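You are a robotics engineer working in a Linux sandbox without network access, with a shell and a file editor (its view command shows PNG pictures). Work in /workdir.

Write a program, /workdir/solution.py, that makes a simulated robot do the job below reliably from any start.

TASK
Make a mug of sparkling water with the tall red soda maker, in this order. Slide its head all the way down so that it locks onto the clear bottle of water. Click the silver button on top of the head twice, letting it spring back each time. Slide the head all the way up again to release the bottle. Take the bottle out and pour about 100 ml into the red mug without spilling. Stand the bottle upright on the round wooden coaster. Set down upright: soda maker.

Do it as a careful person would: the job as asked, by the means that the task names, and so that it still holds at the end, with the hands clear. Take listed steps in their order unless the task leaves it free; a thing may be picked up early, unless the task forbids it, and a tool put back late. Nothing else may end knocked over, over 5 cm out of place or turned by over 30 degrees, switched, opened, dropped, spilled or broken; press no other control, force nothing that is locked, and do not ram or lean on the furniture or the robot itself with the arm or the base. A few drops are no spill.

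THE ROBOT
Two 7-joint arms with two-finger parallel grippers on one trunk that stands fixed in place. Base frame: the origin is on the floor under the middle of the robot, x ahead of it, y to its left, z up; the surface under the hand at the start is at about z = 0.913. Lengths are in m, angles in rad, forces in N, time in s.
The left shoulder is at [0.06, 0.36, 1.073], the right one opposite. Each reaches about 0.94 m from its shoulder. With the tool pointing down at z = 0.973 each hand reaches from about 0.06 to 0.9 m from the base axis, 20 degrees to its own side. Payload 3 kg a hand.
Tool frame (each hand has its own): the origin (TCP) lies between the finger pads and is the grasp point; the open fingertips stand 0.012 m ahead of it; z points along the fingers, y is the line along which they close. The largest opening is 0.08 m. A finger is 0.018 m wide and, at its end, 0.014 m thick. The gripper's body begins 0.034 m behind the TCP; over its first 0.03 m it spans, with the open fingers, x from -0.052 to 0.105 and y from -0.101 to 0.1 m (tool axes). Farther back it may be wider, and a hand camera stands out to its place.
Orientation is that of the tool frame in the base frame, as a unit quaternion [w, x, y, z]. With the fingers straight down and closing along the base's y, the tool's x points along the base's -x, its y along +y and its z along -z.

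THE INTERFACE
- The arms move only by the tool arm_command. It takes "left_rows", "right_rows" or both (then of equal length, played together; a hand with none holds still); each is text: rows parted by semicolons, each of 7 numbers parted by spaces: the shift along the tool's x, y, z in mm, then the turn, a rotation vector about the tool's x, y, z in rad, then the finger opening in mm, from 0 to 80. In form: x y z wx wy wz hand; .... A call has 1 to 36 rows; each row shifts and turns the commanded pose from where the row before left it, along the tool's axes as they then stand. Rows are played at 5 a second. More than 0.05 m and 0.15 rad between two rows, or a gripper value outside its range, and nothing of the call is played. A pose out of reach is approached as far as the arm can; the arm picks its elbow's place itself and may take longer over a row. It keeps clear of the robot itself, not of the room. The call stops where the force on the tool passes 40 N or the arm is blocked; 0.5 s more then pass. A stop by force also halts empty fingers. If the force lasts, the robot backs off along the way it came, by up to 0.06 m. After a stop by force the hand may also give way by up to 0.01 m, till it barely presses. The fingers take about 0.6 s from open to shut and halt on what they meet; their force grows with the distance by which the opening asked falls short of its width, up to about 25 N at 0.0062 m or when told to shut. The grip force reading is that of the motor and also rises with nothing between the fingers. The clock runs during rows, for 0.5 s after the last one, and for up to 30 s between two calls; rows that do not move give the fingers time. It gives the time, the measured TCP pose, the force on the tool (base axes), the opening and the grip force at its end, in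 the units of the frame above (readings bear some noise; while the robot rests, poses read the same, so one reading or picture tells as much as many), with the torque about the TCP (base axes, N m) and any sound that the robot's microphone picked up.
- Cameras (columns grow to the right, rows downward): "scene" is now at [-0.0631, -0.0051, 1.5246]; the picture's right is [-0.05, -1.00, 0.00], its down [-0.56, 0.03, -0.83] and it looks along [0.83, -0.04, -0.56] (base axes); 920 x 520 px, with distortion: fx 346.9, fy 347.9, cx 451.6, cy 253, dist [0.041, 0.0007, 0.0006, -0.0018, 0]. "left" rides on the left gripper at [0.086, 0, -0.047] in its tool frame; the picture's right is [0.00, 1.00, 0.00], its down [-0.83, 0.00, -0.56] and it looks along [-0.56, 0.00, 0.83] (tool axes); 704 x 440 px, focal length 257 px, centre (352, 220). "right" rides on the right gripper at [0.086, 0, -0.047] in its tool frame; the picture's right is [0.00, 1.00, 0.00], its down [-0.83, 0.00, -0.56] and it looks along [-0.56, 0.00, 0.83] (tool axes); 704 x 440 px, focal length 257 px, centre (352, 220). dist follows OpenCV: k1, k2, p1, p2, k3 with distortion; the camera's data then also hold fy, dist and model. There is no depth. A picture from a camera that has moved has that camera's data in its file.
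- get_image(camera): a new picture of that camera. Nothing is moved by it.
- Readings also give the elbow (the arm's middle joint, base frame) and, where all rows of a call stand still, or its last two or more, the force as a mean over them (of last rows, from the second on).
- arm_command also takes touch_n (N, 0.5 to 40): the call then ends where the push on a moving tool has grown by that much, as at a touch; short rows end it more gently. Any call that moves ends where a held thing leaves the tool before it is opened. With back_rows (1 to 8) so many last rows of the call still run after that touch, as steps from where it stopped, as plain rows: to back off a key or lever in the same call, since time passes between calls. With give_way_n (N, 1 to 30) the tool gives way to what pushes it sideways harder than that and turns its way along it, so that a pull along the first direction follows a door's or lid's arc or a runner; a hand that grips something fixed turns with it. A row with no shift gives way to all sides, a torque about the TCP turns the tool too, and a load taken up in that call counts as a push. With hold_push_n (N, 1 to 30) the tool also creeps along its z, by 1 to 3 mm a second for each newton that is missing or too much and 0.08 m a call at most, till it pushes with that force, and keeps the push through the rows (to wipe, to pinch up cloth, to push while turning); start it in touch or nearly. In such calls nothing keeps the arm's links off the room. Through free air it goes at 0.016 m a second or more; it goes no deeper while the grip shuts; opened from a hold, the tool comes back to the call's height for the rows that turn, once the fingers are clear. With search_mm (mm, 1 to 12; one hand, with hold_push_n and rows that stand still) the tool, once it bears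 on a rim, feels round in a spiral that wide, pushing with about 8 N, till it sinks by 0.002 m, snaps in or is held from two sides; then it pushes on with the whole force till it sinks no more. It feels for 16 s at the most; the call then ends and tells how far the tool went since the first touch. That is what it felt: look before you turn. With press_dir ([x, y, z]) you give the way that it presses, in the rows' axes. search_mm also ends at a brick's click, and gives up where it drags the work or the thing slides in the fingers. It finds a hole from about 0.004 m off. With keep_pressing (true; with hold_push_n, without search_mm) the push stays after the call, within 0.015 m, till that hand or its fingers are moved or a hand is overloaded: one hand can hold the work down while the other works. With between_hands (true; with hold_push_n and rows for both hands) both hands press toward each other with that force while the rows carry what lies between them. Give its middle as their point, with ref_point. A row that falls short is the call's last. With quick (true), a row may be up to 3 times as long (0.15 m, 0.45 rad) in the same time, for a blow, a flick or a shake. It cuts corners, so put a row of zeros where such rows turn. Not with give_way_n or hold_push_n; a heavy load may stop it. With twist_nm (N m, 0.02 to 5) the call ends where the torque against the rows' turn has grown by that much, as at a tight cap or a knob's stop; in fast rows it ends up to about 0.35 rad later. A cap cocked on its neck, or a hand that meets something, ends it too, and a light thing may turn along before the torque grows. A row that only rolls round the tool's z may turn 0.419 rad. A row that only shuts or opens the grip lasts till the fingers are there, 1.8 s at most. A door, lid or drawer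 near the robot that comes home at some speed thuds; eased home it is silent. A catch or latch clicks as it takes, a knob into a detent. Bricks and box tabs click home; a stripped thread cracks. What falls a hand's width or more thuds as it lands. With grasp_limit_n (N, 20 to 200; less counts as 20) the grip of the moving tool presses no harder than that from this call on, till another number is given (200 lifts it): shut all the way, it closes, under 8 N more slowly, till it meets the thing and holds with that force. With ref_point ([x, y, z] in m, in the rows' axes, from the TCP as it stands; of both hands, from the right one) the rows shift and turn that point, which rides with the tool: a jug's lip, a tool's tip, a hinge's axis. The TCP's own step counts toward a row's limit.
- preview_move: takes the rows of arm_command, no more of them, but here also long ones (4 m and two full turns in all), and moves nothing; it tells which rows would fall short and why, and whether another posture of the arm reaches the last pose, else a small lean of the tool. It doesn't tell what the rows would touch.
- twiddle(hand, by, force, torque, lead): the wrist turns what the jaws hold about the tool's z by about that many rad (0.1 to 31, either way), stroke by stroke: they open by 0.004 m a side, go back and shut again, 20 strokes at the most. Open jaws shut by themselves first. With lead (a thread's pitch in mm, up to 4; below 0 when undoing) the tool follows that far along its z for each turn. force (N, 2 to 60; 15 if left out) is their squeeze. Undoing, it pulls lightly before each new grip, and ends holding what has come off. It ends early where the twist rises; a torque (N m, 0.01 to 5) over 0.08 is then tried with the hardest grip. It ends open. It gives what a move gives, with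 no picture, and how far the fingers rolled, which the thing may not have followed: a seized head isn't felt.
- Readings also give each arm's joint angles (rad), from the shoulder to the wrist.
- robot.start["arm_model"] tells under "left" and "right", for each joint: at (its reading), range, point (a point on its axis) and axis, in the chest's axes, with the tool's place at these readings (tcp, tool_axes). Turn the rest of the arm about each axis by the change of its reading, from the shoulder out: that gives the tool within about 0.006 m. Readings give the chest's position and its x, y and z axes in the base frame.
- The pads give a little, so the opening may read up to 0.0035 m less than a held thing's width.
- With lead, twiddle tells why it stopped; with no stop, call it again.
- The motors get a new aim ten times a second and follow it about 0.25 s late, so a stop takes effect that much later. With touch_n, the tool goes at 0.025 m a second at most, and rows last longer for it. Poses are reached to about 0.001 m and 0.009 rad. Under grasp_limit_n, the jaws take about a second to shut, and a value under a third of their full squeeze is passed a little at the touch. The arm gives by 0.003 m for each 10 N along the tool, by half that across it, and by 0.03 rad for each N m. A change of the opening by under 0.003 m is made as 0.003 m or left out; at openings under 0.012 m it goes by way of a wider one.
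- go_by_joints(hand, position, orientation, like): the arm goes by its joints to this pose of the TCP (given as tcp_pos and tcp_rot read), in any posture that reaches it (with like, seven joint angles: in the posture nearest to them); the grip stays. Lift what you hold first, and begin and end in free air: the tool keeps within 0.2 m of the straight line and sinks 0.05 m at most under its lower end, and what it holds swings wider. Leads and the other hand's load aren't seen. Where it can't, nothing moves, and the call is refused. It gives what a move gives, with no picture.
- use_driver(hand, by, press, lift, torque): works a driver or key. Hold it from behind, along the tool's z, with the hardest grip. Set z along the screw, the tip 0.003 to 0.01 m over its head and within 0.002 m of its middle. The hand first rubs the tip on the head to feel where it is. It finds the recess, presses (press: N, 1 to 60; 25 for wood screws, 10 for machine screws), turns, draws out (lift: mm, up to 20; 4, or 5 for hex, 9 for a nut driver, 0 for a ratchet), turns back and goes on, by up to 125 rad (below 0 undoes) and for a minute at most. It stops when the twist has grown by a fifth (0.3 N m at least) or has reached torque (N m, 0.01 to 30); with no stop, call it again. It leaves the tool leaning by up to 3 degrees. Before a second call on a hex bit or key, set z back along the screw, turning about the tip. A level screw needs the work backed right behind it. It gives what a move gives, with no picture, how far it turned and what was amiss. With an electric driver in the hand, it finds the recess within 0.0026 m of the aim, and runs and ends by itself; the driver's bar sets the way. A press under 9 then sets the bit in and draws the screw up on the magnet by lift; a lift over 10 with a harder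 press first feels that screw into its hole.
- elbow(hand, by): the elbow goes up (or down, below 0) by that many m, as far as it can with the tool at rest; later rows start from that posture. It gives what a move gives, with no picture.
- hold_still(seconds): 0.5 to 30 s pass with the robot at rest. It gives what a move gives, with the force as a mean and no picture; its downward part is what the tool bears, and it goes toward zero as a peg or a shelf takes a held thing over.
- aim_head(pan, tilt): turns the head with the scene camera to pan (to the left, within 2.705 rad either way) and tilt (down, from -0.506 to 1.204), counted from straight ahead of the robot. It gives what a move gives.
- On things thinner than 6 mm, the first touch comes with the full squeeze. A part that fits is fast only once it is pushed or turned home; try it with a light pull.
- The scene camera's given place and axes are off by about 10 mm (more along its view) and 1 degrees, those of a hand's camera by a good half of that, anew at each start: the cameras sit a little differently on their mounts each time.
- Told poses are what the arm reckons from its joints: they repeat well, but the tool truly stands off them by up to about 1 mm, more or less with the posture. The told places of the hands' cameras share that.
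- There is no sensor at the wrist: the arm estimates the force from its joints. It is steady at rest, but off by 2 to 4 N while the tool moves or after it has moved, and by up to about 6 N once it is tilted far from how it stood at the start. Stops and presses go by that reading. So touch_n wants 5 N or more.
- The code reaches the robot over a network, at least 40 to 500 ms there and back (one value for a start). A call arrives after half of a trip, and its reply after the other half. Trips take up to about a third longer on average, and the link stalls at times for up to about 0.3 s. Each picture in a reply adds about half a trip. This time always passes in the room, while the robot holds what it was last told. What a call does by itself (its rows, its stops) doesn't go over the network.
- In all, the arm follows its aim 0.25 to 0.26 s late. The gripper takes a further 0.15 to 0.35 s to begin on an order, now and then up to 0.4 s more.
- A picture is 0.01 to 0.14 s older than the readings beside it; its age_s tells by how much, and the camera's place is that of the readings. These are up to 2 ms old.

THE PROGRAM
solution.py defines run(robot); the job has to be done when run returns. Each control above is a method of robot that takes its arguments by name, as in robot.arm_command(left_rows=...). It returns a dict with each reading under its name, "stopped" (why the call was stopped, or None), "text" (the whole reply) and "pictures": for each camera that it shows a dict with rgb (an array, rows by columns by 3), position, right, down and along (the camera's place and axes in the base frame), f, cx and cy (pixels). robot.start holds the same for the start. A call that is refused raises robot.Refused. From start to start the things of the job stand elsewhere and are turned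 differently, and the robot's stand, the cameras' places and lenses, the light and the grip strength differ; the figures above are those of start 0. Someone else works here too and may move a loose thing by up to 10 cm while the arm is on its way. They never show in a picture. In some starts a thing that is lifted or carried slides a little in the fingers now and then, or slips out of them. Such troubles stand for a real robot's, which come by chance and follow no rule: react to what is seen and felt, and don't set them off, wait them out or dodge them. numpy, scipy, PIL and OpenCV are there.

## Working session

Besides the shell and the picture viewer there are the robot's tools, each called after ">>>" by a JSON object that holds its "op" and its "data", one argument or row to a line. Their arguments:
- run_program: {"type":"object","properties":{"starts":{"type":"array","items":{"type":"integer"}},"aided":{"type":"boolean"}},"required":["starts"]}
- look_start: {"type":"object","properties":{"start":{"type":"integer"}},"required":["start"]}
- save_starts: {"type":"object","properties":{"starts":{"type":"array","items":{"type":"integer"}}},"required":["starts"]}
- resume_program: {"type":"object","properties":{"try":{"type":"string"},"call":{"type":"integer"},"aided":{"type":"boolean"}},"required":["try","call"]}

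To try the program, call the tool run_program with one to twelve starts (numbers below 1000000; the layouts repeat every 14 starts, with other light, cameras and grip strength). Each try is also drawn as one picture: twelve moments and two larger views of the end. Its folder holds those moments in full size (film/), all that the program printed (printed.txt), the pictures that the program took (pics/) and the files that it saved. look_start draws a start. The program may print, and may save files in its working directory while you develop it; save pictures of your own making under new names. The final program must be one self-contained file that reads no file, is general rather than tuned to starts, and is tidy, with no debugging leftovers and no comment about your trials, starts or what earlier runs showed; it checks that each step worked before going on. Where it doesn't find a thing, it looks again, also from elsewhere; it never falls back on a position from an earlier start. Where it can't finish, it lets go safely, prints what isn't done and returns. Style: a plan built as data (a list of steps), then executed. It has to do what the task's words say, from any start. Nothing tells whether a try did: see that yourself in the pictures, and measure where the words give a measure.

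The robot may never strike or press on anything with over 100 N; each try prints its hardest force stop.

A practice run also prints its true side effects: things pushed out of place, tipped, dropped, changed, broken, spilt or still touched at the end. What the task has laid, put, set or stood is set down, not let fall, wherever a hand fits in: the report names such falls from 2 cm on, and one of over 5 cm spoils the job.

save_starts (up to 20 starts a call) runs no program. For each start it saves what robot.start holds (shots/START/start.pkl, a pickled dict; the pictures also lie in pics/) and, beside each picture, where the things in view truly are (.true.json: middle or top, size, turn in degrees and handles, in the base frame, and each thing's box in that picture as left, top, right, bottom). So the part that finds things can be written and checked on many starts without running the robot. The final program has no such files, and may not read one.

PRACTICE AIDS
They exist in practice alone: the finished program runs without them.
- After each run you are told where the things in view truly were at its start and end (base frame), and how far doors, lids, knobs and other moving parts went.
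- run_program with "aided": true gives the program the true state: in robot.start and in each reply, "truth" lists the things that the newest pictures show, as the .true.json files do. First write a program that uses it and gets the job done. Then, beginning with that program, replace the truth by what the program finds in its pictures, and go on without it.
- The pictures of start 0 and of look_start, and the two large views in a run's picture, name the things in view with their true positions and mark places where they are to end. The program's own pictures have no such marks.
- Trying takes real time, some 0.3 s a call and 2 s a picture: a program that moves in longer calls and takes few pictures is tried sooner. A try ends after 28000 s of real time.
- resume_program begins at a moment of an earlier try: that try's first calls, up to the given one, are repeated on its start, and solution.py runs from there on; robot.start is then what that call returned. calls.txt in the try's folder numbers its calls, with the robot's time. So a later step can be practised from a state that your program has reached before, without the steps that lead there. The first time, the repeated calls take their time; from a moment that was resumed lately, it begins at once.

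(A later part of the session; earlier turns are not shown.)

```bash
cd /workdir; cat dev/build.sh; wc -l src/main.py src/tail.py; sed -n 1,520p src/main.py
```

```text
#!/bin/sh
cd /workdir; if [ "$1" = clean ]; then cp src/main.py solution.py; else cat src/main.py src/tail.py $1 > solution.py; fi; python -c "import ast;ast.parse(open('solution.py').read())"; wc -l solution.py
  991 src/main.py
   24 src/tail.py
 1015 total
"""Make a mug of sparkling water with the soda maker.

The left hand does the work. The scene camera finds things roughly; the hand camera, calibrated on
its own fingers, finds them exactly, watches the bottle in the grip and reads the level in the mug.
Lengths are in metres and angles in degrees.
"""
import copy
from collections import namedtuple
from functools import cached_property

import cv2
import numpy as np
from scipy.optimize import least_squares
from scipy.spatial.transform import Rotation

X, Y, UP = np.eye(3)
TABLE = 0.913

# The robot.
SHOULDER = np.array([0.06, 0.36, 1.073])
WRIST_LENGTH = 0.207
FINGER_HALF_WIDTH = 0.009
OPEN, SHUT = 80, 0
CAMERA_PLACE = np.array([0.0863, 0.0, -0.0473])
CAMERA_AXES = np.array([[0, 1, 0], [-0.8269, 0, -0.5623], [-0.5623, 0, 0.8269]]).T
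FINGER_EDGES = np.array([                       # of the shut left finger in the tool frame
    [[11.47, -7.95, -4.50], [11.37, -8.00, 7.51]],
    [[11.30, -13.04, 7.52], [11.25, -13.12, -4.76]],
    [[11.51, -14.87, -7.20], [12.77, -23.02, -21.53]],
    [[12.86, -23.59, -23.21], [12.85, -23.61, -29.03]],
    [[-4.49, -6.67, -6.39], [9.35, -6.67, -6.40]],
    [[-6.88, -11.92, -15.60], [-6.22, -7.20, -7.33]],
    [[9.83, -8.59, 10.21], [9.50, -12.09, 10.50]]]) / 1000

# The soda maker; its parts are measured from the top of the button with the head up.
BUTTON_TOP = TABLE + 0.388
BUTTON_RADIUS, BUTTON_WALL = 0.018, 0.0066
HEAD_TRAVEL = 0.083
HANDLE_REACH, HANDLE_DROP, HANDLE_RADIUS = 0.072, 0.033, 0.005
SEAT = TABLE + 0.020

# The bottle: ten-sided, with a metal ring round its neck.
RING_HEIGHT, RING_RADIUS, RING_WIRE = 0.2053, 0.0265, 0.0015
LIP_ABOVE_RING, NECK_RADIUS, BODY_RADIUS = 0.0147, 0.025, 0.039
FLAT_YAW = 18
LEAST_GAP, FLATS_GAP, CORNERS_GAP = 0.046, 0.0507, 0.0526       # openings with the neck in the fingers
GRIP = np.array([-0.0035, 0.0, 0.004])          # the ring's middle in the tool frame
CARRY_HIGH, CARRY_LOW = TABLE + 0.415, TABLE + 0.335

# The mug and the coaster.
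MUG_RIM, MUG_RADIUS, MUG_DEPTH = TABLE + 0.095, 0.038, 0.089
COASTER_TOP, COASTER_RADIUS = TABLE + 0.006, 0.048
GROUNDS = TABLE, COASTER_TOP, SEAT              # what the bottle may stand on

# Pouring.
WANTED_ML, ENOUGH_ML = 100, 90
FIRST_TILT, LAST_TILT, TILT_STEP, REST_TILT = 80, 94, 2.0, 5.0
ML_PER_DEGREE = 33
POUR_LEAN = 12


class Failure(Exception):
    """A step did not work."""


class Lost(Failure):
    """The mug or the coaster has to be looked for again."""


class Slid(Failure):
    """The bottle has to be gripped anew."""


# ---------------------------------------------------------------- geometry

def turn(axis, degrees):
    return Rotation.from_rotvec(np.radians(degrees) * np.asarray(axis, float)).as_matrix()


def tool(yaw, pitch=0.0):
    """Orientation with the fingers pointing along yaw, pitch below level, and the camera on top."""
    return turn(UP, yaw) @ turn(Y, pitch) @ np.column_stack([UP, -Y, X])


def at_height(point, z):
    return np.array([point[0], point[1], z])


def apart(a, b):
    """Horizontal distance."""
    return np.linalg.norm((a - b)[..., :2], axis=-1)


def bearing(point, origin=SHOULDER):
    return np.degrees(np.arctan2(point[1] - origin[1], point[0] - origin[0]))


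def heading(point, least=27):
    """A yaw for a level hand at this point that keeps the wrist 0.38 m or more from the shoulder."""
    far = apart(point, SHOULDER)
    cosine = (far ** 2 + WRIST_LENGTH ** 2 - 0.38 ** 2) / (2 * far * WRIST_LENGTH)
    return bearing(point) + max(np.degrees(np.arccos(np.clip(cosine, -1, 1))), least)


def grid(*spans):
    """All points whose coordinates are each a number or run through a (first, last, step) span."""
    ticks = [np.arange(s[0], s[1] + 1e-9, s[2]) if isinstance(s, tuple) else [s] for s in spans]
    return np.stack(np.meshgrid(*ticks, indexing='ij'), -1).reshape(-1, len(spans))


def around(point, reach, step):
    return point + grid((-reach, reach, step), (-reach, reach, step), 0.0)


def arc(radius, middle, half, count):
    angle = np.radians(middle + np.linspace(-half, half, count))
    return radius * np.stack([np.cos(angle), np.sin(angle), np.zeros(count)], -1)


def circle(radius, count, z=0.0):
    return arc(radius, 0, 180, count + 1)[1:] + z * UP


def disc(radius, z=0.0):
    return np.concatenate([circle(radius, 12, z), circle(radius / 2, 6, z)])


def strokes(path):
    """The short straight pieces of a path."""
    return np.stack([path[:-1], path[1:]], 1)


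# ---------------------------------------------------------------- pictures

def ramp(value, low, high):
    return np.clip((value - low) / (high - low), 0, 1)


class View:
    """A picture with the camera that took it; error is the camera's shift and turn on its mount."""

    def __init__(self, picture, error=np.zeros(6)):
        self.told = np.array(picture['position']), np.column_stack([picture[k] for k in ('right', 'down', 'along')])
        self.focal = np.array([picture['f'], picture.get('fy', picture['f'])])
        self.centre = np.array([picture['cx'], picture['cy']]) - 0.5
        self.dist = picture.get('dist')
        self.rgb = np.asarray(picture['rgb'], np.float32)
        self.mount(error)

    def mount(self, error):
        place, axes = self.told
        self.origin = place + axes @ error[:3]
        self.axes = axes @ Rotation.from_rotvec(error[3:]).as_matrix()
        return self

    @cached_property
    def tool_pose(self):
        """Where the tool stood, for a picture of the hand camera."""
        orientation = self.told[1] @ CAMERA_AXES.T
        return self.told[0] - orientation @ CAMERA_PLACE, orientation

    def project(self, points):
        local = (points - self.origin) @ self.axes
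        depth = np.maximum(local[..., 2], 1e-3)
        x, y = local[..., 0] / depth, local[..., 1] / depth
        if self.dist is not None:
            k1, k2, p1, p2, k3 = self.dist
            r2 = np.minimum(x * x + y * y, 4.0)
            gain = 1 + r2 * (k1 + r2 * (k2 + r2 * k3))
            x, y = (x * gain + 2 * p1 * x * y + p2 * (r2 + 2 * x * x),
                    y * gain + 2 * p2 * x * y + p1 * (r2 + 2 * y * y))
        return np.stack([x, y], -1) * self.focal + self.centre

    @cached_property
    def log(self):
        return np.log(cv2.GaussianBlur(self.rgb, (0, 0), 0.7) + 6)

    @cached_property
    def colours(self):
        """For each colour that matters, how well each pixel fits it, from 0 to 1."""
        r, g, b = self.log.transpose(2, 0, 1)
        warm, yellow = r - g, g - b
        red = ramp(warm, 0.28, 0.48) * ramp(0.62 * warm - yellow, -0.07, 0.07)
        tan = ramp(warm, 0.06, 0.16) * ramp(warm, 0.55, 0.42) * ramp(yellow, 0.14, 0.26) * ramp(yellow, 0.85, 0.7)
        cream = ramp(warm, -0.15, -0.05) * ramp(warm, 0.42, 0.3) * ramp(yellow, 0.04, 0.14) * ramp(yellow, 0.8, 0.6)
        silver = ramp(np.hypot(warm, yellow), 0.4, 0.22) * ramp(g, 3.8, 4.4)
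        return {'red': red, 'not red': 1 - red, 'tan': tan, 'not tan': 1 - tan, 'cream': cream,
                'red or cream': np.maximum(red, cream), 'silver': silver}

    @cached_property
    def grain(self):
        """For each pixel, the way across the edge that it lies on, as a vector of twice that angle."""
        down, right = np.gradient(self.log, axis=(0, 1))
        moments = np.stack([right ** 2 - down ** 2, 2 * right * down, right ** 2 + down ** 2], -1).mean(2)
        moments = cv2.GaussianBlur(moments, (0, 0), 1.2)
        return moments[..., :2] / (moments[..., 2:] + 0.0005)


def sample(field, pixels, outside=np.nan):
    """Values of a picture-sized array at a table of pixels."""
    pixels = np.clip(pixels, -9, 9999).astype(np.float32)
    return np.concatenate([cv2.remap(field, pixels[i:i + 30000], None, cv2.INTER_LINEAR, borderValue=(outside,) * 3)
                           for i in range(0, len(pixels), 30000)])


def match(view, pattern, put):
    """How well a pattern of coloured points fits, for each of the ways in which put lays it out."""
    return np.prod([sample(view.colours[name], view.project(put(points)), 0.0).mean(1)
                    for name, points in pattern], 0)


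def search(view, pattern, places, least):
    """The place at which the pattern fits best, or None where it fits nowhere."""
    score = match(view, pattern, lambda points: places[:, None] + points)
    if score.max() < least:
        return None
    return places[(score >= 0.95 * score.max()) & (apart(places, places[score.argmax()]) < 0.03)].mean(0)


def across(view, outline):
    """Unit directions in the picture from the left to the right of each stroke."""
    ends = view.project(outline)
    along = ends[:, 1] - ends[:, 0]
    return along[:, ::-1] * [-1, 1] / (np.linalg.norm(along, axis=1, keepdims=True) + 1e-9)


def traces(view, outline, places):
    """How well the picture's edges run along an outline, for each of the places at which it is laid."""
    x, y = across(view, outline + places.mean(0)).T
    grain = sample(view.grain, view.project(places[:, None] + outline.mean(1)), 0.0)
    return (grain * np.stack([x * x - y * y, 2 * x * y], -1)).sum(-1).mean(1)


def find_edges(view, outline, field, reach):
    """Where the field falls most steeply across each stroke: the pixels, the directions, the falls."""
    middle, normal = view.project(outline.mean(1)), across(view, outline)
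    shifts = np.arange(-reach - 1.0, reach + 1.1, 0.5)
    lines = middle[:, None] + shifts[:, None] * normal[:, None]
    along = normal[:, None, ::-1] * [1, -1]
    profile = np.mean([sample(field, lines + side * along) for side in (-1, 0, 1)], 0)
    fall = np.nan_to_num(profile[:, :-3] - profile[:, 3:])
    best = fall[:, 1:-1].argmax(1) + 1
    before, peak, after = (fall[np.arange(len(fall)), best + k] for k in (-1, 0, 1))
    fine = np.clip(0.5 * (after - before) / np.maximum(2 * peak - before - after, 1e-6), -0.5, 0.5)
    return middle + (shifts[best] + 0.75 + 0.5 * fine)[:, None] * normal, normal, peak


def fit(model, fields, guess, spread, reaches, least):
    """Adjust the parameters until the (view, outline) pairs of the model lie on edges of the fields.

    Returns the parameters and the share of the strokes that lie on an edge.
    """
    guess, spread = np.array(guess, float), np.array(spread, float)

    def misfit(x):
        return np.concatenate([((view.project(outline.mean(1)) - pixels) * normal).sum(1)[fall > least]
                               for (view, outline), (pixels, normal, fall) in zip(model(x), edges)])

    best = guess
    for reach in reaches:
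        edges = [find_edges(*sight, field, reach) for sight, field in zip(model(best), fields)]
        best = least_squares(lambda x: np.concatenate([misfit(x), (x - guess) / spread]), best, loss='cauchy',
                             f_scale=max(0.5, reach / 4), x_scale=spread, max_nfev=12).x
    return best, np.sum(np.abs(misfit(best)) < 1.2) / sum(len(fall) for _, _, fall in edges)


# ---------------------------------------------------------------- finding things

HEAD = [('silver', disc(0.012)), ('red', circle(0.027, 16, -0.007))]
MAKER = HEAD + [('red', grid(0.05, (-0.025, 0.025, 0.01), (-0.27, -0.09, 0.03))),
                ('not red', grid(0.05, (-0.06, 0.06, 0.12), (-0.27, 0.0, 0.03))),
                ('not red', grid(0.0, (-0.02, 0.02, 0.02), (-0.39, -0.35, 0.01)))]
MUG = [('cream', disc(0.028)), ('red', circle(0.040, 24)), ('red or cream', disc(0.02, -0.08)),
       ('not red', circle(0.062, 20))]
COASTER = [('tan', disc(0.040)), ('tan', circle(0.041, 20)), ('not tan', circle(0.057, 20))]

# For the scene camera: a pattern, the places to try and the least score.
IN_SCENE = {'soda maker': (MAKER, grid((0.5, 1.1, 0.008), (-0.6, 0.6, 0.005), BUTTON_TOP), 0.25),
            'mug': (MUG, grid((0.15, 0.65, 0.005), (-0.6, 0.6, 0.005), MUG_RIM), 0.2),
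            'coaster': (COASTER, grid((0.15, 0.65, 0.005), (-0.6, 0.6, 0.005), COASTER_TOP), 0.75)}
HEAD_AIMS = [(0.0, 0.65), (0.35, 0.8), (-0.35, 0.8), (0.0, 0.45)]


def finger_outline(view, gap):
    position, orientation = view.tool_pose
    left = np.concatenate([strokes(np.linspace(a, b, 1 + max(2, round(np.linalg.norm(b - a) / 0.002))))
                           for a, b in FINGER_EDGES]) - gap / 2 * Y
    return position + np.concatenate([left, left[:, ::-1] * [1, -1, 1]]) @ orientation.T


def camera_error(views, gaps):
    """How the hand camera sits on its mount, from where it sees the white fingers, or None."""
    outlines = [finger_outline(view, gap) for view, gap in zip(views, gaps)]
    fields = [np.sqrt(view.rgb.min(2)) for view in views]
    shifts = grid((-0.0195, 0.0195, 0.0015), (-0.0195, 0.0195, 0.0015), (-0.024, 0.024, 0.002))
    score = 0
    for view, outline, field in zip(views, outlines, fields):
        pixels, step = view.project(outline.mean(1) - (shifts @ view.axes.T)[:, None]), 3 * across(view, outline)
        score += np.clip(np.nan_to_num(sample(field, pixels - step) - sample(field, pixels + step)), -2, 3).sum(1)
    error, share = fit(lambda x: [(copy.copy(view).mount(x), outline) for view, outline in zip(views, outlines)],
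                       fields, [*shifts[score.argmax()], 0, 0, 0], [0.01] * 3 + [0.003] * 3, (5, 3, 2), 0.6)
    return error if share > 0.5 else None


def pale_on_red(view):
    return 1.45 * view.rgb[..., 1] - view.rgb[..., 0]


def find_button(view, near, reach):
    """The middle of the button's top, within reach of near and at its height, or None."""
    rough = search(view, HEAD, around(near, reach, 0.002), 0.4)
    if rough is None:
        return None
    away = bearing(rough, view.origin)
    outline = np.concatenate([strokes(arc(BUTTON_RADIUS, away, 85, 20)),
                              strokes(arc(BUTTON_RADIUS, away + 180, 85, 20) - BUTTON_WALL * UP)])
    top, share = fit(lambda x: [(view, outline + x)], [pale_on_red(view)], rough, [0.01, 0.01, 1e-5], (7, 4, 2.5), 4)
    return top if share > 0.5 else None


def find_facing(view, button):
    """The direction from the head's bright U-shaped handle to the button, or None."""
    yaws = np.arange(-60, 60.1, 0.5)
    turns = np.array([turn(UP, -yaw) for yaw in yaws])

    def brightness(wider):
        bar = grid(-HANDLE_REACH - wider, (-0.016, 0.016, 0.002), -HANDLE_DROP)
        leg = grid((-0.066, -0.046, 0.002), 0.0245 + wider, -HANDLE_DROP)
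        handle = np.concatenate([bar, leg, leg * [1, -1, 1]])
        return sample(view.log.min(2), view.project(button + handle @ turns), 0.0).mean(1)

    score = brightness(0) - (brightness(0.0075) + brightness(-0.0075)) / 2
    return yaws[score >= 0.85 * score.max()].mean() if score.max() > 0.55 else None


def follow_mug(view, near):
    """The middle of the mug's rim, if it is within a few millimetres of near, or None."""
    outline = strokes(arc(MUG_RADIUS, 0, 180, 61))
    rim, share = fit(lambda x: [(view, outline + x)], [pale_on_red(view)], near, [0.01, 0.01, 0.002], (12, 6, 2.5), 4)
    return rim if share > 0.4 and abs(rim[2] - MUG_RIM) < 0.005 else None


def find_mug(view, near):
    """The middle of the mug's rim, or None."""
    rough = search(view, MUG, around(at_height(near, MUG_RIM), 0.14, 0.0025), 0.12)
    return None if rough is None else follow_mug(view, rough)


def water_in_mug(view, rim):
    """Millilitres in the mug, from where grey water meets the cream wall on the far side."""
    depths = np.arange(0.006, MUG_DEPTH + 0.006, 0.0005)
    wall = rim + arc(MUG_RADIUS, bearing(rim, view.origin), 55, 45) - depths[:, None, None] * UP
    yellow = sample(view.log, view.project(wall)) @ [0.5, 0.5, -1.0]
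    profile = np.median(yellow[:, np.isfinite(yellow).all(0)], axis=1)
    step = np.convolve(profile, np.repeat([-1 / 6, 1 / 6], 6), 'valid')
    if not step.max() > 0.06:
        return 0.0
    depth = depths[step.argmax() + 5] + 0.00025
    return max(0.0, 1e6 * np.pi * MUG_RADIUS ** 2 * (MUG_DEPTH - depth))


def find_coaster(view, near, side):
    """The middle of the coaster from its far edge (side 0) or its near edge (side 180), or None."""
    middle = bearing(near, view.origin) + side
    pattern = [('tan', arc(COASTER_RADIUS - 0.004, middle, 65, 24)),
               ('not tan', arc(COASTER_RADIUS + (0.011 if side else 0.005), middle, 65, 24))]
    rough = search(view, pattern, around(at_height(near, COASTER_TOP), 0.046, 0.002), 0.4)
    if rough is None:
        return None
    outline = strokes(arc(COASTER_RADIUS, middle, 80, 33) + (TABLE - COASTER_TOP if side else 0) * UP)
    field = view.rgb[..., 0] - view.rgb[..., 2]
    top, share = fit(lambda x: [(view, outline + x)], [field], rough, [0.01, 0.01, 1e-4], (5, 2.5), 4)
    return top if share > 0.45 else None


def find_free_spot(view, things):
    """A bare piece of table before the robot, as near to the middle of these things as is safe."""
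    places = grid((0.28, 0.42, 0.01), (-0.3, 0.25, 0.01), TABLE)
    shade = sample(view.log, view.project(places[:, None] + np.concatenate([disc(0.075), disc(0.055)])))
    cost = np.mean(~(np.abs(shade - np.nanmedian(shade, axis=(0, 1))).max(2) < 0.55), 1)
    for thing in things:
        cost += 3 * apart(places, thing) ** 2 + 10 * np.maximum(0.13 - apart(places, thing), 0)
    return places[cost.argmin()]


def find_bottle(view, near):
    """Roughly, the neck ring of the bottle if its ring, water and foot are seen upright around near, or None."""
    best, found = 0.65, None
    for tile in around(near, 0.12, 0.03):
        away = bearing(tile, view.origin)
        ring = strokes(arc(RING_RADIUS, 0, 180, 41)) + RING_HEIGHT * UP
        water = strokes(arc(BODY_RADIUS - 0.001, away, 100, 17))
        foot = strokes(arc(BODY_RADIUS, away + 180, 70, 13)) + 0.004 * UP
        for ground in GROUNDS:
            places = around(at_height(tile, ground), 0.014, 0.002)
            levels = [traces(view, water + level * UP, places) for level in np.arange(0.055, 0.105, 0.005)]
            score = (traces(view, ring, places) + np.max(levels, 0) + traces(view, foot, places)) / 3
            if score.max() > best:
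                best, found = score.max(), places[score.argmax()] + RING_HEIGHT * UP
    return found


def ring_scores(view, places, axes):
    """How much the picture looks like the neck ring, with these axes, at each of the places."""
    middle = places.mean(0)
    spokes = circle(RING_RADIUS, 90) @ axes.T
    line = middle + spokes
    wire = np.cross(np.roll(line, -1, 0) - np.roll(line, 1, 0), line - view.origin)
    wire *= RING_WIRE / np.linalg.norm(wire, axis=1, keepdims=True)
    pixels, step = view.project(places[:, None] + spokes), view.project(line + wire) - view.project(line)
    out_a, in_a, in_b, out_b = (sample(view.log, pixels + k * step) for k in (-1.4, -0.6, 0.6, 1.4))

    def differ(a, b):
        return np.minimum(np.linalg.norm(a - b, axis=-1), 0.5)

    def darker(a, b):
        return np.clip(b.max(-1) - a.max(-1), -0.1, 0.2)

    score = (darker(in_a, out_a) + darker(in_b, out_b) + np.sqrt(differ(in_a, out_a) * differ(in_b, out_b))
             - 0.5 * differ(in_a, in_b))
    weight = np.where(spokes @ (view.origin - middle) > 0, 2.0, 1.0) * np.isfinite(score)
    return (np.nan_to_num(score) * weight).sum(1) / (weight.sum(1) + 3)


def find_standing_ring(view, near):
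    """The middle of the neck ring of the bottle that stands between the open fingers, or None."""
    places = np.concatenate([around(at_height(near, ground + RING_HEIGHT), 0.022, 0.001)
                             for ground in GROUNDS if abs(ground + RING_HEIGHT - near[2]) < 0.008])
    score = ring_scores(view, places, np.eye(3))
    return places[score.argmax()] if score.max() > 0.3 else None


def find_held_ring(view, last):
    """The middle of the neck ring in the tool frame; where the picture leaves a doubt, near to last."""
    position, orientation = view.tool_pose
    holds = GRIP + grid((-0.018, 0.003, 0.001), 0.0, (-0.008, 0.016, 0.001))
    score = np.max([ring_scores(view, position + holds @ orientation.T,
                                orientation @ turn(Y, pitch) @ turn(UP, sag) @ tool(0))
                    for pitch in (-3, 0, 3, 6) for sag in (-5, 0)], 0)
    score -= 4 * np.linalg.norm(holds - last, axis=1)
    return holds[score.argmax()] if score.max() > 0.2 else last


# ---------------------------------------------------------------- the robot

class Hand:
    """One arm, moved to absolute poses; aim is the pose that it was last sent to."""

    def __init__(self, robot, side):
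        self.robot, self.side, self.reply, self.opening = robot, side, robot.start, OPEN
        self.aim = self.pose

    @property
    def pose(self):
        w, x, y, z = self.reply[self.side + '_tcp_rot']
        return np.array(self.reply[self.side + '_tcp_pos']), Rotation.from_quat([x, y, z, w]).as_matrix()

    @property
    def gap(self):
        return self.reply[self.side + '_finger_gap']

    @property
    def empty(self):
        return self.gap < LEAST_GAP or 'left the tool' in self.reply['text']

    @property
    def squeezes(self):
        return not self.empty and self.reply[self.side + '_gripper_force'] > 8

    def play(self, poses, **options):
        """One row to each of the poses. Tells whether the arm was stopped on the way."""
        rows = []
        for position, orientation in poses:
            shift = self.aim[1].T @ (position - self.aim[0]) * 1000
            spin = Rotation.from_matrix(self.aim[1].T @ orientation).as_rotvec()
            rows.append(' '.join('%.5f' % value for value in (*shift, *spin, self.opening)))
            self.aim = position, orientation
        for first in range(0, len(rows), 36):
            self.reply = self.robot.arm_command(**{self.side + '_rows': '; '.join(rows[first:first + 36])}, **options)
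            if self.reply['stopped']:
                break
        if self.reply['stopped'] or 'out of reach' in self.reply['text']:
            self.aim = self.pose
        return bool(self.reply['stopped'])

    def line(self, position, orientation, step, spin):
        start, posture = self.aim
        whole = Rotation.from_matrix(posture.T @ orientation).as_rotvec(degrees=True)
        count = max(1, int(np.ceil(max(np.linalg.norm(position - start) / step, np.linalg.norm(whole) / spin))))
        return [(start + (position - start) * k, posture @ turn(whole, k)) for k in np.arange(1, count + 1) / count]

    def follow(self, poses, slack=0.008):
        """Go through the poses in free air."""
        if self.play(poses):
            raise Failure('the arm was stopped: %s' % self.reply['stopped'])
        if np.linalg.norm(self.pose[0] - poses[-1][0]) > slack:
            raise Failure('a pose is out of reach')

    def move(self, position, orientation=None, step=0.03, spin=7.0, slack=0.008):
        orientation = self.aim[1] if orientation is None else orientation
        self.follow(self.line(np.array(position, float), orientation, step, spin), slack)

    def shift(self, by, **how):
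        self.move(self.aim[0] + by, **how)

    def touch(self, height, force, step):
        """Go straight up or down to this height until the push grows by force. Tells whether it did."""
        return self.play(self.line(at_height(self.aim[0], height), self.aim[1], step, 7.0), touch_n=force)

    def grip(self, opening):
        self.opening = opening
        self.play([self.aim])


class Job:
    """The robot and what it knows so far."""

    def __init__(self, robot):
        self.robot, self.hand = robot, Hand(robot, 'left')
        self.error = None               # of the hand camera on its mount
```

```bash
cd /workdir; sed -n 520,1100p src/main.py; cat src/tail.py
```

```text
        self.error = None               # of the hand camera on its mount
        self.scene = None               # the scene camera's last view of the table
        self.button = None              # the middle of the button's top, wherever the head is
        self.facing = 0.0               # from the front of the soda maker to its back
        self.clicks = 0
        self.ring = None                # the neck ring of the standing bottle
        self.hold = None                # the neck ring in the tool frame while the bottle is held
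        self.regrips = 0
        self.mug = self.coaster = None
        self.poured = 0.0

    def look(self):
        picture = self.robot.get_image(camera='left')['pictures']['left']
        return View(picture) if self.error is None else View(picture, self.error)

    def look_around(self, *names):
        """Rough places of things, from the scene camera."""
        found = {}
        for pan, tilt in HEAD_AIMS:
            self.robot.aim_head(pan=pan, tilt=tilt)
            view = View(self.robot.get_image(camera='scene')['pictures']['scene'])
            if (pan, tilt) == HEAD_AIMS[0]:
                self.scene = view
            for name in names:
                place = found[name] if name in found else search(view, *IN_SCENE[name])
                if place is not None:
                    found[name] = place
            if len(found) == len(names):
                return [found[name] for name in names]
        raise Failure('the %s is not to be seen' % ' or the '.join(name for name in names if name not in found))

    def by_button(self, front, up):
        """The point so far in front of the button's top and so far above it."""
        return self.button - front * turn(UP, self.facing) @ X + up * UP

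    @property
    def side(self):
        """Which way the hand is turned from the soda maker's facing, so that the wrist is within its range."""
        return -1 if self.facing - FLAT_YAW - bearing(self.button) > 15.5 else 1

    def at_maker(self, pitch=0.0):
        """An orientation square to two flats of the bottle's neck."""
        return tool(self.facing + self.side * FLAT_YAW, pitch)


def stand_aside(job):
    """Take the left hand to where it hides nothing from the scene camera."""
    job.hand.move([0.45, 0.36, 1.42], step=0.04, slack=0.05)
    job.hand.move([0.50, 0.36, 1.38], tool(45, 10), slack=0.05)


def clear_view(job):
    right = Hand(job.robot, 'right')
    right.move(at_height(right.aim[0] / 2 + [0.15, -0.25, 0], 1.47), step=0.04, slack=0.1)
    right.move([0.25, -0.62, 1.42], step=0.04, slack=0.1)
    stand_aside(job)


# ---------------------------------------------------------------- working the soda maker

def calibrate(job):
    views, gaps = [], []
    for opening in (OPEN, SHUT):
        job.hand.grip(opening)
        job.hand.play([job.hand.aim])
        views.append(job.look())
        gaps.append(job.hand.gap)
    job.error = camera_error(views, gaps)


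def sight_maker(job, within):
    """Look at the head from close by: it has to be within this distance of where it is expected."""
    job.hand.opening = SHUT
    job.hand.move(job.by_button(0.125, 0.034), job.at_maker(20))
    view = job.look()
    button = find_button(view, job.button, 0.03)
    if button is None or apart(button, job.button) > within:
        raise Failure('the head is not where it should be')
    job.button = button
    return view


def find_maker(job):
    """Find the head from afar, whether it is up or down, then take its exact place and facing."""
    if job.button is None:
        job.button, = job.look_around('soda maker')
    for front, up in ((0.28, 0.10), (0.33, 0.12), (0.25, 0.15)):
        job.hand.move(at_height(job.by_button(front, 0), BUTTON_TOP + up), job.at_maker(), step=0.04, slack=0.1)
        if job.error is None:
            calibrate(job)
        if job.error is None:
            continue
        view = job.look()
        for height in sorted((BUTTON_TOP, BUTTON_TOP - HEAD_TRAVEL), key=lambda z: abs(z - job.button[2])):
            button = find_button(view, at_height(job.button, height), 0.18)
            if button is not None:
                job.button = button
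                facing = find_facing(sight_maker(job, 0.03), job.button)
                if facing is None:
                    raise Failure('the handle of the head is not to be seen')
                job.facing = facing
                return
    job.button = None
    stand_aside(job)
    raise Failure('the hand camera does not see the soda maker')


def slide_head(job, way):
    """From beside the handle's bar, push it up (way 1) or down (way -1) to the end of its travel."""
    hand = job.hand
    top = BUTTON_TOP - (HEAD_TRAVEL if way < 0 else 0)
    end = top - HANDLE_DROP - way * (HANDLE_RADIUS + FINGER_HALF_WIDTH)
    for force in (14, 18, 24):
        hand.touch(end + way * 0.025, force, 0.01)
        short = way * (end - hand.pose[0][2])
        if short < 0.003:
            break
    hand.move(hand.pose[0] - way * 0.02 * UP, step=0.01)
    if not -0.008 < short < 0.003:
        raise Failure('the head sticks' if short > 0 else 'the fingers missed the handle')
    job.button = at_height(job.button, top)


def lower_head(job):
    job.hand.move(job.by_button(HANDLE_REACH, 0.0), job.at_maker())
    slide_head(job, -1)
    job.hand.move(job.by_button(HANDLE_REACH + 0.01, 0.034))
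    sight_maker(job, 0.004)


def click_twice(job):
    hand, orientation = job.hand, job.at_maker(22)
    force = 8
    while job.clicks < 2:
        above = at_height(job.button - 0.005 * orientation[:, 2], job.button[2] + 0.032)
        hand.move(above, orientation)
        hand.shift(-0.012 * UP, step=0.005)
        hand.touch(job.button[2] + 0.003, force, 0.0015)
        if 'click' in hand.reply['text']:
            job.clicks += 1
        else:
            force += 5
        hand.move(above, step=0.008)
        sight_maker(job, 0.003)
        if force > 20:
            raise Failure('the button does not click')


def raise_head(job):
    job.hand.move(job.by_button(0.12, 0.0), job.at_maker())
    job.hand.move(job.by_button(0.12, -0.058))
    job.hand.move(job.by_button(HANDLE_REACH, -0.058), step=0.015)
    slide_head(job, 1)
    job.hand.move(at_height(job.by_button(0.125, 0), job.hand.aim[0][2]))
    sight_maker(job, 0.004)


# ---------------------------------------------------------------- handling the bottle

def held_ring(job):
    position, orientation = job.hand.aim
    return position + orientation @ job.hold


def check_hold(job, view, slack):
    """See and feel how the bottle sits in the fingers. Tells whether it is within slack of where it should."""
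    job.hold = find_held_ring(view, job.hold)
    down, _, forward = (GRIP - job.hold) * [1, 1, -1]
    return down < slack and abs(forward) < slack + 0.002 and job.hand.squeezes


def notice_slip(job):
    """If the bottle has left the fingers, it is somewhere below them."""
    if job.hold is not None and job.hand.empty:
        job.ring, job.hold = at_height(held_ring(job), SEAT + RING_HEIGHT), None


def sight_bottle(job, orientation):
    """Look at the standing bottle from a hand's length away, until it is seen straight ahead."""
    for higher in (0, 0, 0.04, 0):
        job.hand.move(job.ring - orientation @ (GRIP + 0.10 * UP) + higher * UP, orientation, step=0.02, slack=0.04)
        view = job.look()
        ring = find_bottle(view, job.ring)
        if ring is not None and np.linalg.norm(ring - job.ring) < 0.01:
            return view
        job.ring = job.ring if ring is None else ring
    raise Failure('the bottle is not to be seen standing')


def grasp(job, orientation, way):
    """Shut the fingers on the bottle's neck, turning the bottle that way until they meet two of its flats."""
    hand = job.hand
    hand.move(job.ring - orientation @ (GRIP + 0.015 * UP), orientation, step=0.02)
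    for _ in range(8):
        view = job.look()
        ring = find_standing_ring(view, job.ring)
        if ring is None:
            raise Failure('the bottle is not where it should be')
        job.ring = ring
        hand.shift(ring - orientation @ GRIP - view.tool_pose[0], step=0.006)
        hand.grip(SHUT)
        if hand.empty:
            break
        if hand.gap < FLATS_GAP:
            return
        off_flats = FLAT_YAW - np.degrees(np.arccos(min(hand.gap / CORNERS_GAP, 1)))
        turned = turn(UP, way * np.clip(off_flats, 3, 12)) @ orientation
        hand.shift((orientation - turned) @ GRIP, orientation=turned, spin=3.0)
        hand.grip(OPEN)
        hand.move(ring - orientation @ (GRIP + 0.015 * UP), orientation)
    hand.grip(OPEN)
    raise Failure('the fingers get no firm hold of the bottle')


def pick_up(job):
    """Unless the bottle is held, take it by its neck and lift it clear of the ground."""
    if job.hold is not None:
        return
    at_maker = apart(job.ring, job.button) < 0.2
    orientation, way = (job.at_maker(), -job.side) if at_maker else (tool(heading(job.ring)), 1)
    job.hand.grip(OPEN)
    sight_bottle(job, orientation)
    for _ in range(3):
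        grasp(job, orientation, way)
        ring, job.ring, job.hold = job.ring, None, GRIP
        job.hand.shift(0.009 * UP, step=0.003)
        if check_hold(job, job.look(), 0.005):
            return
        set_down(job, ring, ring[2] - RING_HEIGHT)
    raise Failure('the bottle does not come up with the fingers')


def set_down(job, place, ground):
    """Lower the upright bottle at this place until it bears on the ground, and let go."""
    hand = job.hand
    bearing_pose = at_height(place, ground + RING_HEIGHT) - hand.aim[1] @ job.hold
    hand.move(at_height(bearing_pose, hand.aim[0][2]), step=0.02)
    hand.move(at_height(bearing_pose, min(hand.aim[0][2], bearing_pose[2] + 0.016)), step=0.02)
    for _ in range(3):
        before = hand.pose[0][2]
        if not hand.touch(bearing_pose[2] - 0.02, 6, 0.002):
            raise Failure('the bottle finds no ground')
        if not bearing_pose[2] + 0.004 < hand.pose[0][2] < before - 0.002 or hand.empty:
            break
    expected, job.hold = at_height(held_ring(job), ground + RING_HEIGHT), None
    hand.grip(OPEN)
    ring = find_standing_ring(job.look(), expected)
    job.ring = expected if ring is None else ring


def carry(job, place, orientation, height):
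    """Take the upright bottle over the things on the table to this place and height."""
    hand = job.hand
    top = max(hand.aim[0][2], height)
    if top > hand.aim[0][2] + 0.002:
        hand.move(at_height(hand.aim[0], top), step=0.025)
    hand.move(at_height(place, top), orientation)
    if top > height + 0.002:
        hand.move(at_height(place, height))


def set_aside(job):
    spot = find_free_spot(job.scene, [thing for thing in (job.mug, job.coaster) if thing is not None])
    carry(job, spot, tool(heading(spot)), CARRY_LOW)
    set_down(job, spot, TABLE)


def survey(job):
    """From in front of the soda maker, where the hand hides nothing, find the mug and the coaster."""
    carry(job, job.by_button(0.14, 0), job.at_maker(), CARRY_HIGH)
    job.mug, job.coaster = job.look_around('mug', 'coaster')


def take_bottle(job):
    hand = job.hand
    if job.hold is None:
        job.ring = at_height(job.button, SEAT + RING_HEIGHT) if job.ring is None else job.ring
        hand.opening = OPEN
        hand.move(job.by_button(0.14, -0.10), job.at_maker())
        pick_up(job)
    hand.move(at_height(job.by_button(0.14, 0), hand.aim[0][2]), step=0.015)
    survey(job)


# ---------------------------------------------------------------- pouring

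def pouring_pose(job, tilt, ahead=-0.010, short=0.016, above=0.062, lean=POUR_LEAN):
    """The tool pose that tips the bottle to the right with its lip so placed from the middle of the mug's rim."""
    yaw = heading(job.mug, 35)
    _, right, forward = tool(yaw).T
    tip = turn(forward, tilt)
    orientation = tip @ tool(yaw - lean)
    lip = at_height(job.mug, MUG_RIM + above) + ahead * forward - short * right
    return lip - tip @ (LIP_ABOVE_RING * UP + NECK_RADIUS * right) - orientation @ job.hold, orientation


def upright_pose(job):
    return pouring_pose(job, 0, -0.04, 0.09, 0.265, 0)


def see_mug(job, finder):
    view = job.look()
    rim = finder(view, job.mug)
    if rim is None:
        raise Lost('the mug is not where it should be')
    job.mug = rim
    return view


def watch_grip(job, view, slack=0.007):
    """Ask for a new grip if the bottle has slid; after several, allow for the slide and go on."""
    if not check_hold(job, view, slack) and job.regrips < 4:
        raise Slid('the bottle has slid in the fingers')


def dose(job, tilt):
    """Tip the bottle to this tilt for a moment and back, in one call so that the timing is exact."""
    rest = tilt - REST_TILT
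    tilts = [*np.linspace(rest, tilt, 5)[1:], *[tilt] * 8, tilt - REST_TILT / 2, *[rest] * 6]
    job.hand.follow([pouring_pose(job, angle) for angle in tilts])


def head_for(ml):
    """How many millilitres have to stand above the lip for one dose to give so many."""
    return ml + 7.0 * np.sqrt(ml)


def fill_mug(job):
    """Pour in doses, each sized by what the last one gave and by what is still missing."""
    hand = job.hand
    hand.move(*pouring_pose(job, 60, -0.075, 0.03, 0.212), step=0.02, spin=4.6)
    watch_grip(job, see_mug(job, find_mug))
    hand.move(*pouring_pose(job, 72, -0.035, 0.016, 0.122), step=0.02, spin=3.4)
    view = see_mug(job, follow_mug)
    tilt = FIRST_TILT + job.poured / ML_PER_DEGREE
    while job.poured < ENOUGH_ML:
        watch_grip(job, view)
        if tilt > LAST_TILT:
            raise Failure('no water comes')
        hand.move(*pouring_pose(job, tilt - REST_TILT), step=0.01, spin=1.7)
        dose(job, tilt)
        view = see_mug(job, follow_mug)
        before, job.poured = job.poured, water_in_mug(view, job.mug)
        gain, need = max(job.poured - before, 0), max(WANTED_ML - job.poured, 0)
        tilt += min((head_for(need) - head_for(gain) + gain) / ML_PER_DEGREE, TILT_STEP)


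def pour(job):
    hand = job.hand
    pick_up(job)
    position, orientation = upright_pose(job)
    carry(job, position, orientation, position[2])
    watch_grip(job, job.look(), 0.004)
    try:
        fill_mug(job)
    finally:
        if hand.aim[0][2] < MUG_RIM + 0.12:
            hand.move(*pouring_pose(job, 70, -0.010, 0.018, 0.11), step=0.02, spin=4.6)
        hand.move(*pouring_pose(job, 50, -0.02, 0.04, 0.20), step=0.02, spin=4.6)
        hand.move(*upright_pose(job), step=0.02, spin=4.6)
    print('The mug holds about %.0f ml.' % job.poured)


# ---------------------------------------------------------------- finishing

def stand_on_coaster(job):
    hand = job.hand
    pick_up(job)
    orientation = tool(heading(job.coaster))
    carry(job, job.coaster, orientation, CARRY_LOW)
    hand.shift(-0.11 * orientation[:, 2], slack=0.04)
    view = job.look()
    check_hold(job, view, 0.004)
    coaster = find_coaster(view, job.coaster, 0)
    for tolerance in (0.007, 0.012, 0.02):
        if coaster is None:
            raise Lost('the coaster is not where it should be')
        job.coaster = coaster
        pick_up(job)
        set_down(job, coaster, COASTER_TOP)
        coaster = find_coaster(sight_bottle(job, orientation), job.coaster, 180)
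        if coaster is not None and apart(coaster, job.ring) < tolerance:
            return
    raise Failure('the bottle does not come to stand on the middle of the coaster')


def withdraw(job):
    """Back the empty hand out of whatever it is near, and raise it."""
    hand = job.hand
    near_bottle = job.ring is not None and apart(hand.aim[0], job.ring) < 0.09
    if near_bottle or (job.button is not None and apart(hand.aim[0], job.button) < 0.12):
        hand.shift(-0.11 * hand.aim[1][:, 2], step=0.02, slack=0.05)
    hand.move(at_height(hand.aim[0], max(hand.aim[0][2], CARRY_HIGH)), slack=0.1)


def finish(job):
    withdraw(job)
    stand_aside(job)
    job.look_around('soda maker')


def let_go(job):
    """Stand the bottle down if it is held, and take the hand away."""
    if job.hold is not None:
        if apart(held_ring(job), job.button) < 0.12:
            set_down(job, job.button, SEAT)
        else:
            set_aside(job)
    withdraw(job)


def find_maker_again(job, failure):
    if job.hold is None:
        withdraw(job)
        find_maker(job)


def regain(job, failure):
    """Look anew for a mug or a coaster that has gone, or stand the bottle down for a new grip."""
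    if isinstance(failure, Lost):
        pick_up(job)
        survey(job)
    elif isinstance(failure, Slid) and job.hold is not None:
        job.regrips += 1
        set_aside(job)


def nothing(job, failure):
    pass


Step = namedtuple('Step', 'goal do tries recover')
PLAN = [
    Step('move the arms out of the view', clear_view, 1, nothing),
    Step('find the soda maker', find_maker, 3, nothing),
    Step('slide the head down onto the bottle', lower_head, 3, find_maker_again),
    Step('click the button twice', click_twice, 3, find_maker_again),
    Step('slide the head up', raise_head, 3, find_maker_again),
    Step('take the bottle out', take_bottle, 4, find_maker_again),
    Step('pour about 100 ml into the mug', pour, 8, regain),
    Step('stand the bottle on the coaster', stand_on_coaster, 4, regain),
    Step('take the hand away and see that the soda maker stands upright', finish, 1, nothing),
]


def attempt(job, step):
    """Do a step, recovering and trying again when it fails. Tells whether it is done."""
    failure = None
    for _ in range(step.tries):
        try:
            if failure is not None:
                step.recover(job, failure)
            step.do(job)
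            return True
        except (Failure, job.robot.Refused) as error:
            failure = error
            notice_slip(job)
            print('Trouble with "%s": %s.' % (step.goal, error))
    return False


def run(robot):
    job = Job(robot)
    for index, step in enumerate(PLAN):
        if not attempt(job, step):
            try:
                let_go(job)
            except (Failure, robot.Refused) as error:
                print('Trouble in letting go: %s.' % error)
            print('Not done: %s.' % '; '.join(left.goal for left in PLAN[index:]))
            return
    print('Done.')


# ---- development logging
import pickle as _pk, traceback as _tb, time as _tm
_run, _play, _look = run, Hand.play, Job.look
_log = open('log.txt', 'w'); _J = []
def _p(*a): print(*a, file=_log, flush=True)
def _who():
    return '>'.join(f.name for f in _tb.extract_stack()[:-2] if f.name not in ('run', '_lrun', 'attempt', 'move', 'follow', 'shift', 'w', '<module>') and 'solution' in f.filename)
def _lplay(self, poses, **o):
    r = _play(self, poses, **o); l = self.reply
    extra = [x[:70] for x in l['text'].split('\n') if not x.startswith(('t:', 'left_', 'right_', 'chest', 'head pan', 'left joints', 'right joints'))]
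    _p(l['t'], _who(), np.round(self.pose[0], 4).tolist(), 'F', np.round(l[self.side + '_force'], 0).tolist(), self.gap, l[self.side + '_gripper_force'], extra or '')
    return r
Hand.play = _lplay
def _wrap(name):
    f = globals()[name]
    def w(*a, **k):
        t = _tm.process_time(); r = f(*a, **k); _p('   ', name, None if r is None else np.round(r, 4).tolist(), '%.1fs' % (_tm.process_time() - t), a[1] if name == 'dose' else ''); return r
    globals()[name] = w
for _n in 'camera_error find_button find_facing follow_mug water_in_mug find_coaster find_free_spot find_bottle find_standing_ring find_held_ring dose'.split(): _wrap(_n)
def run(robot):
    try: _run(robot)
    except Exception: print(_tb.format_exc()[-600:])
```

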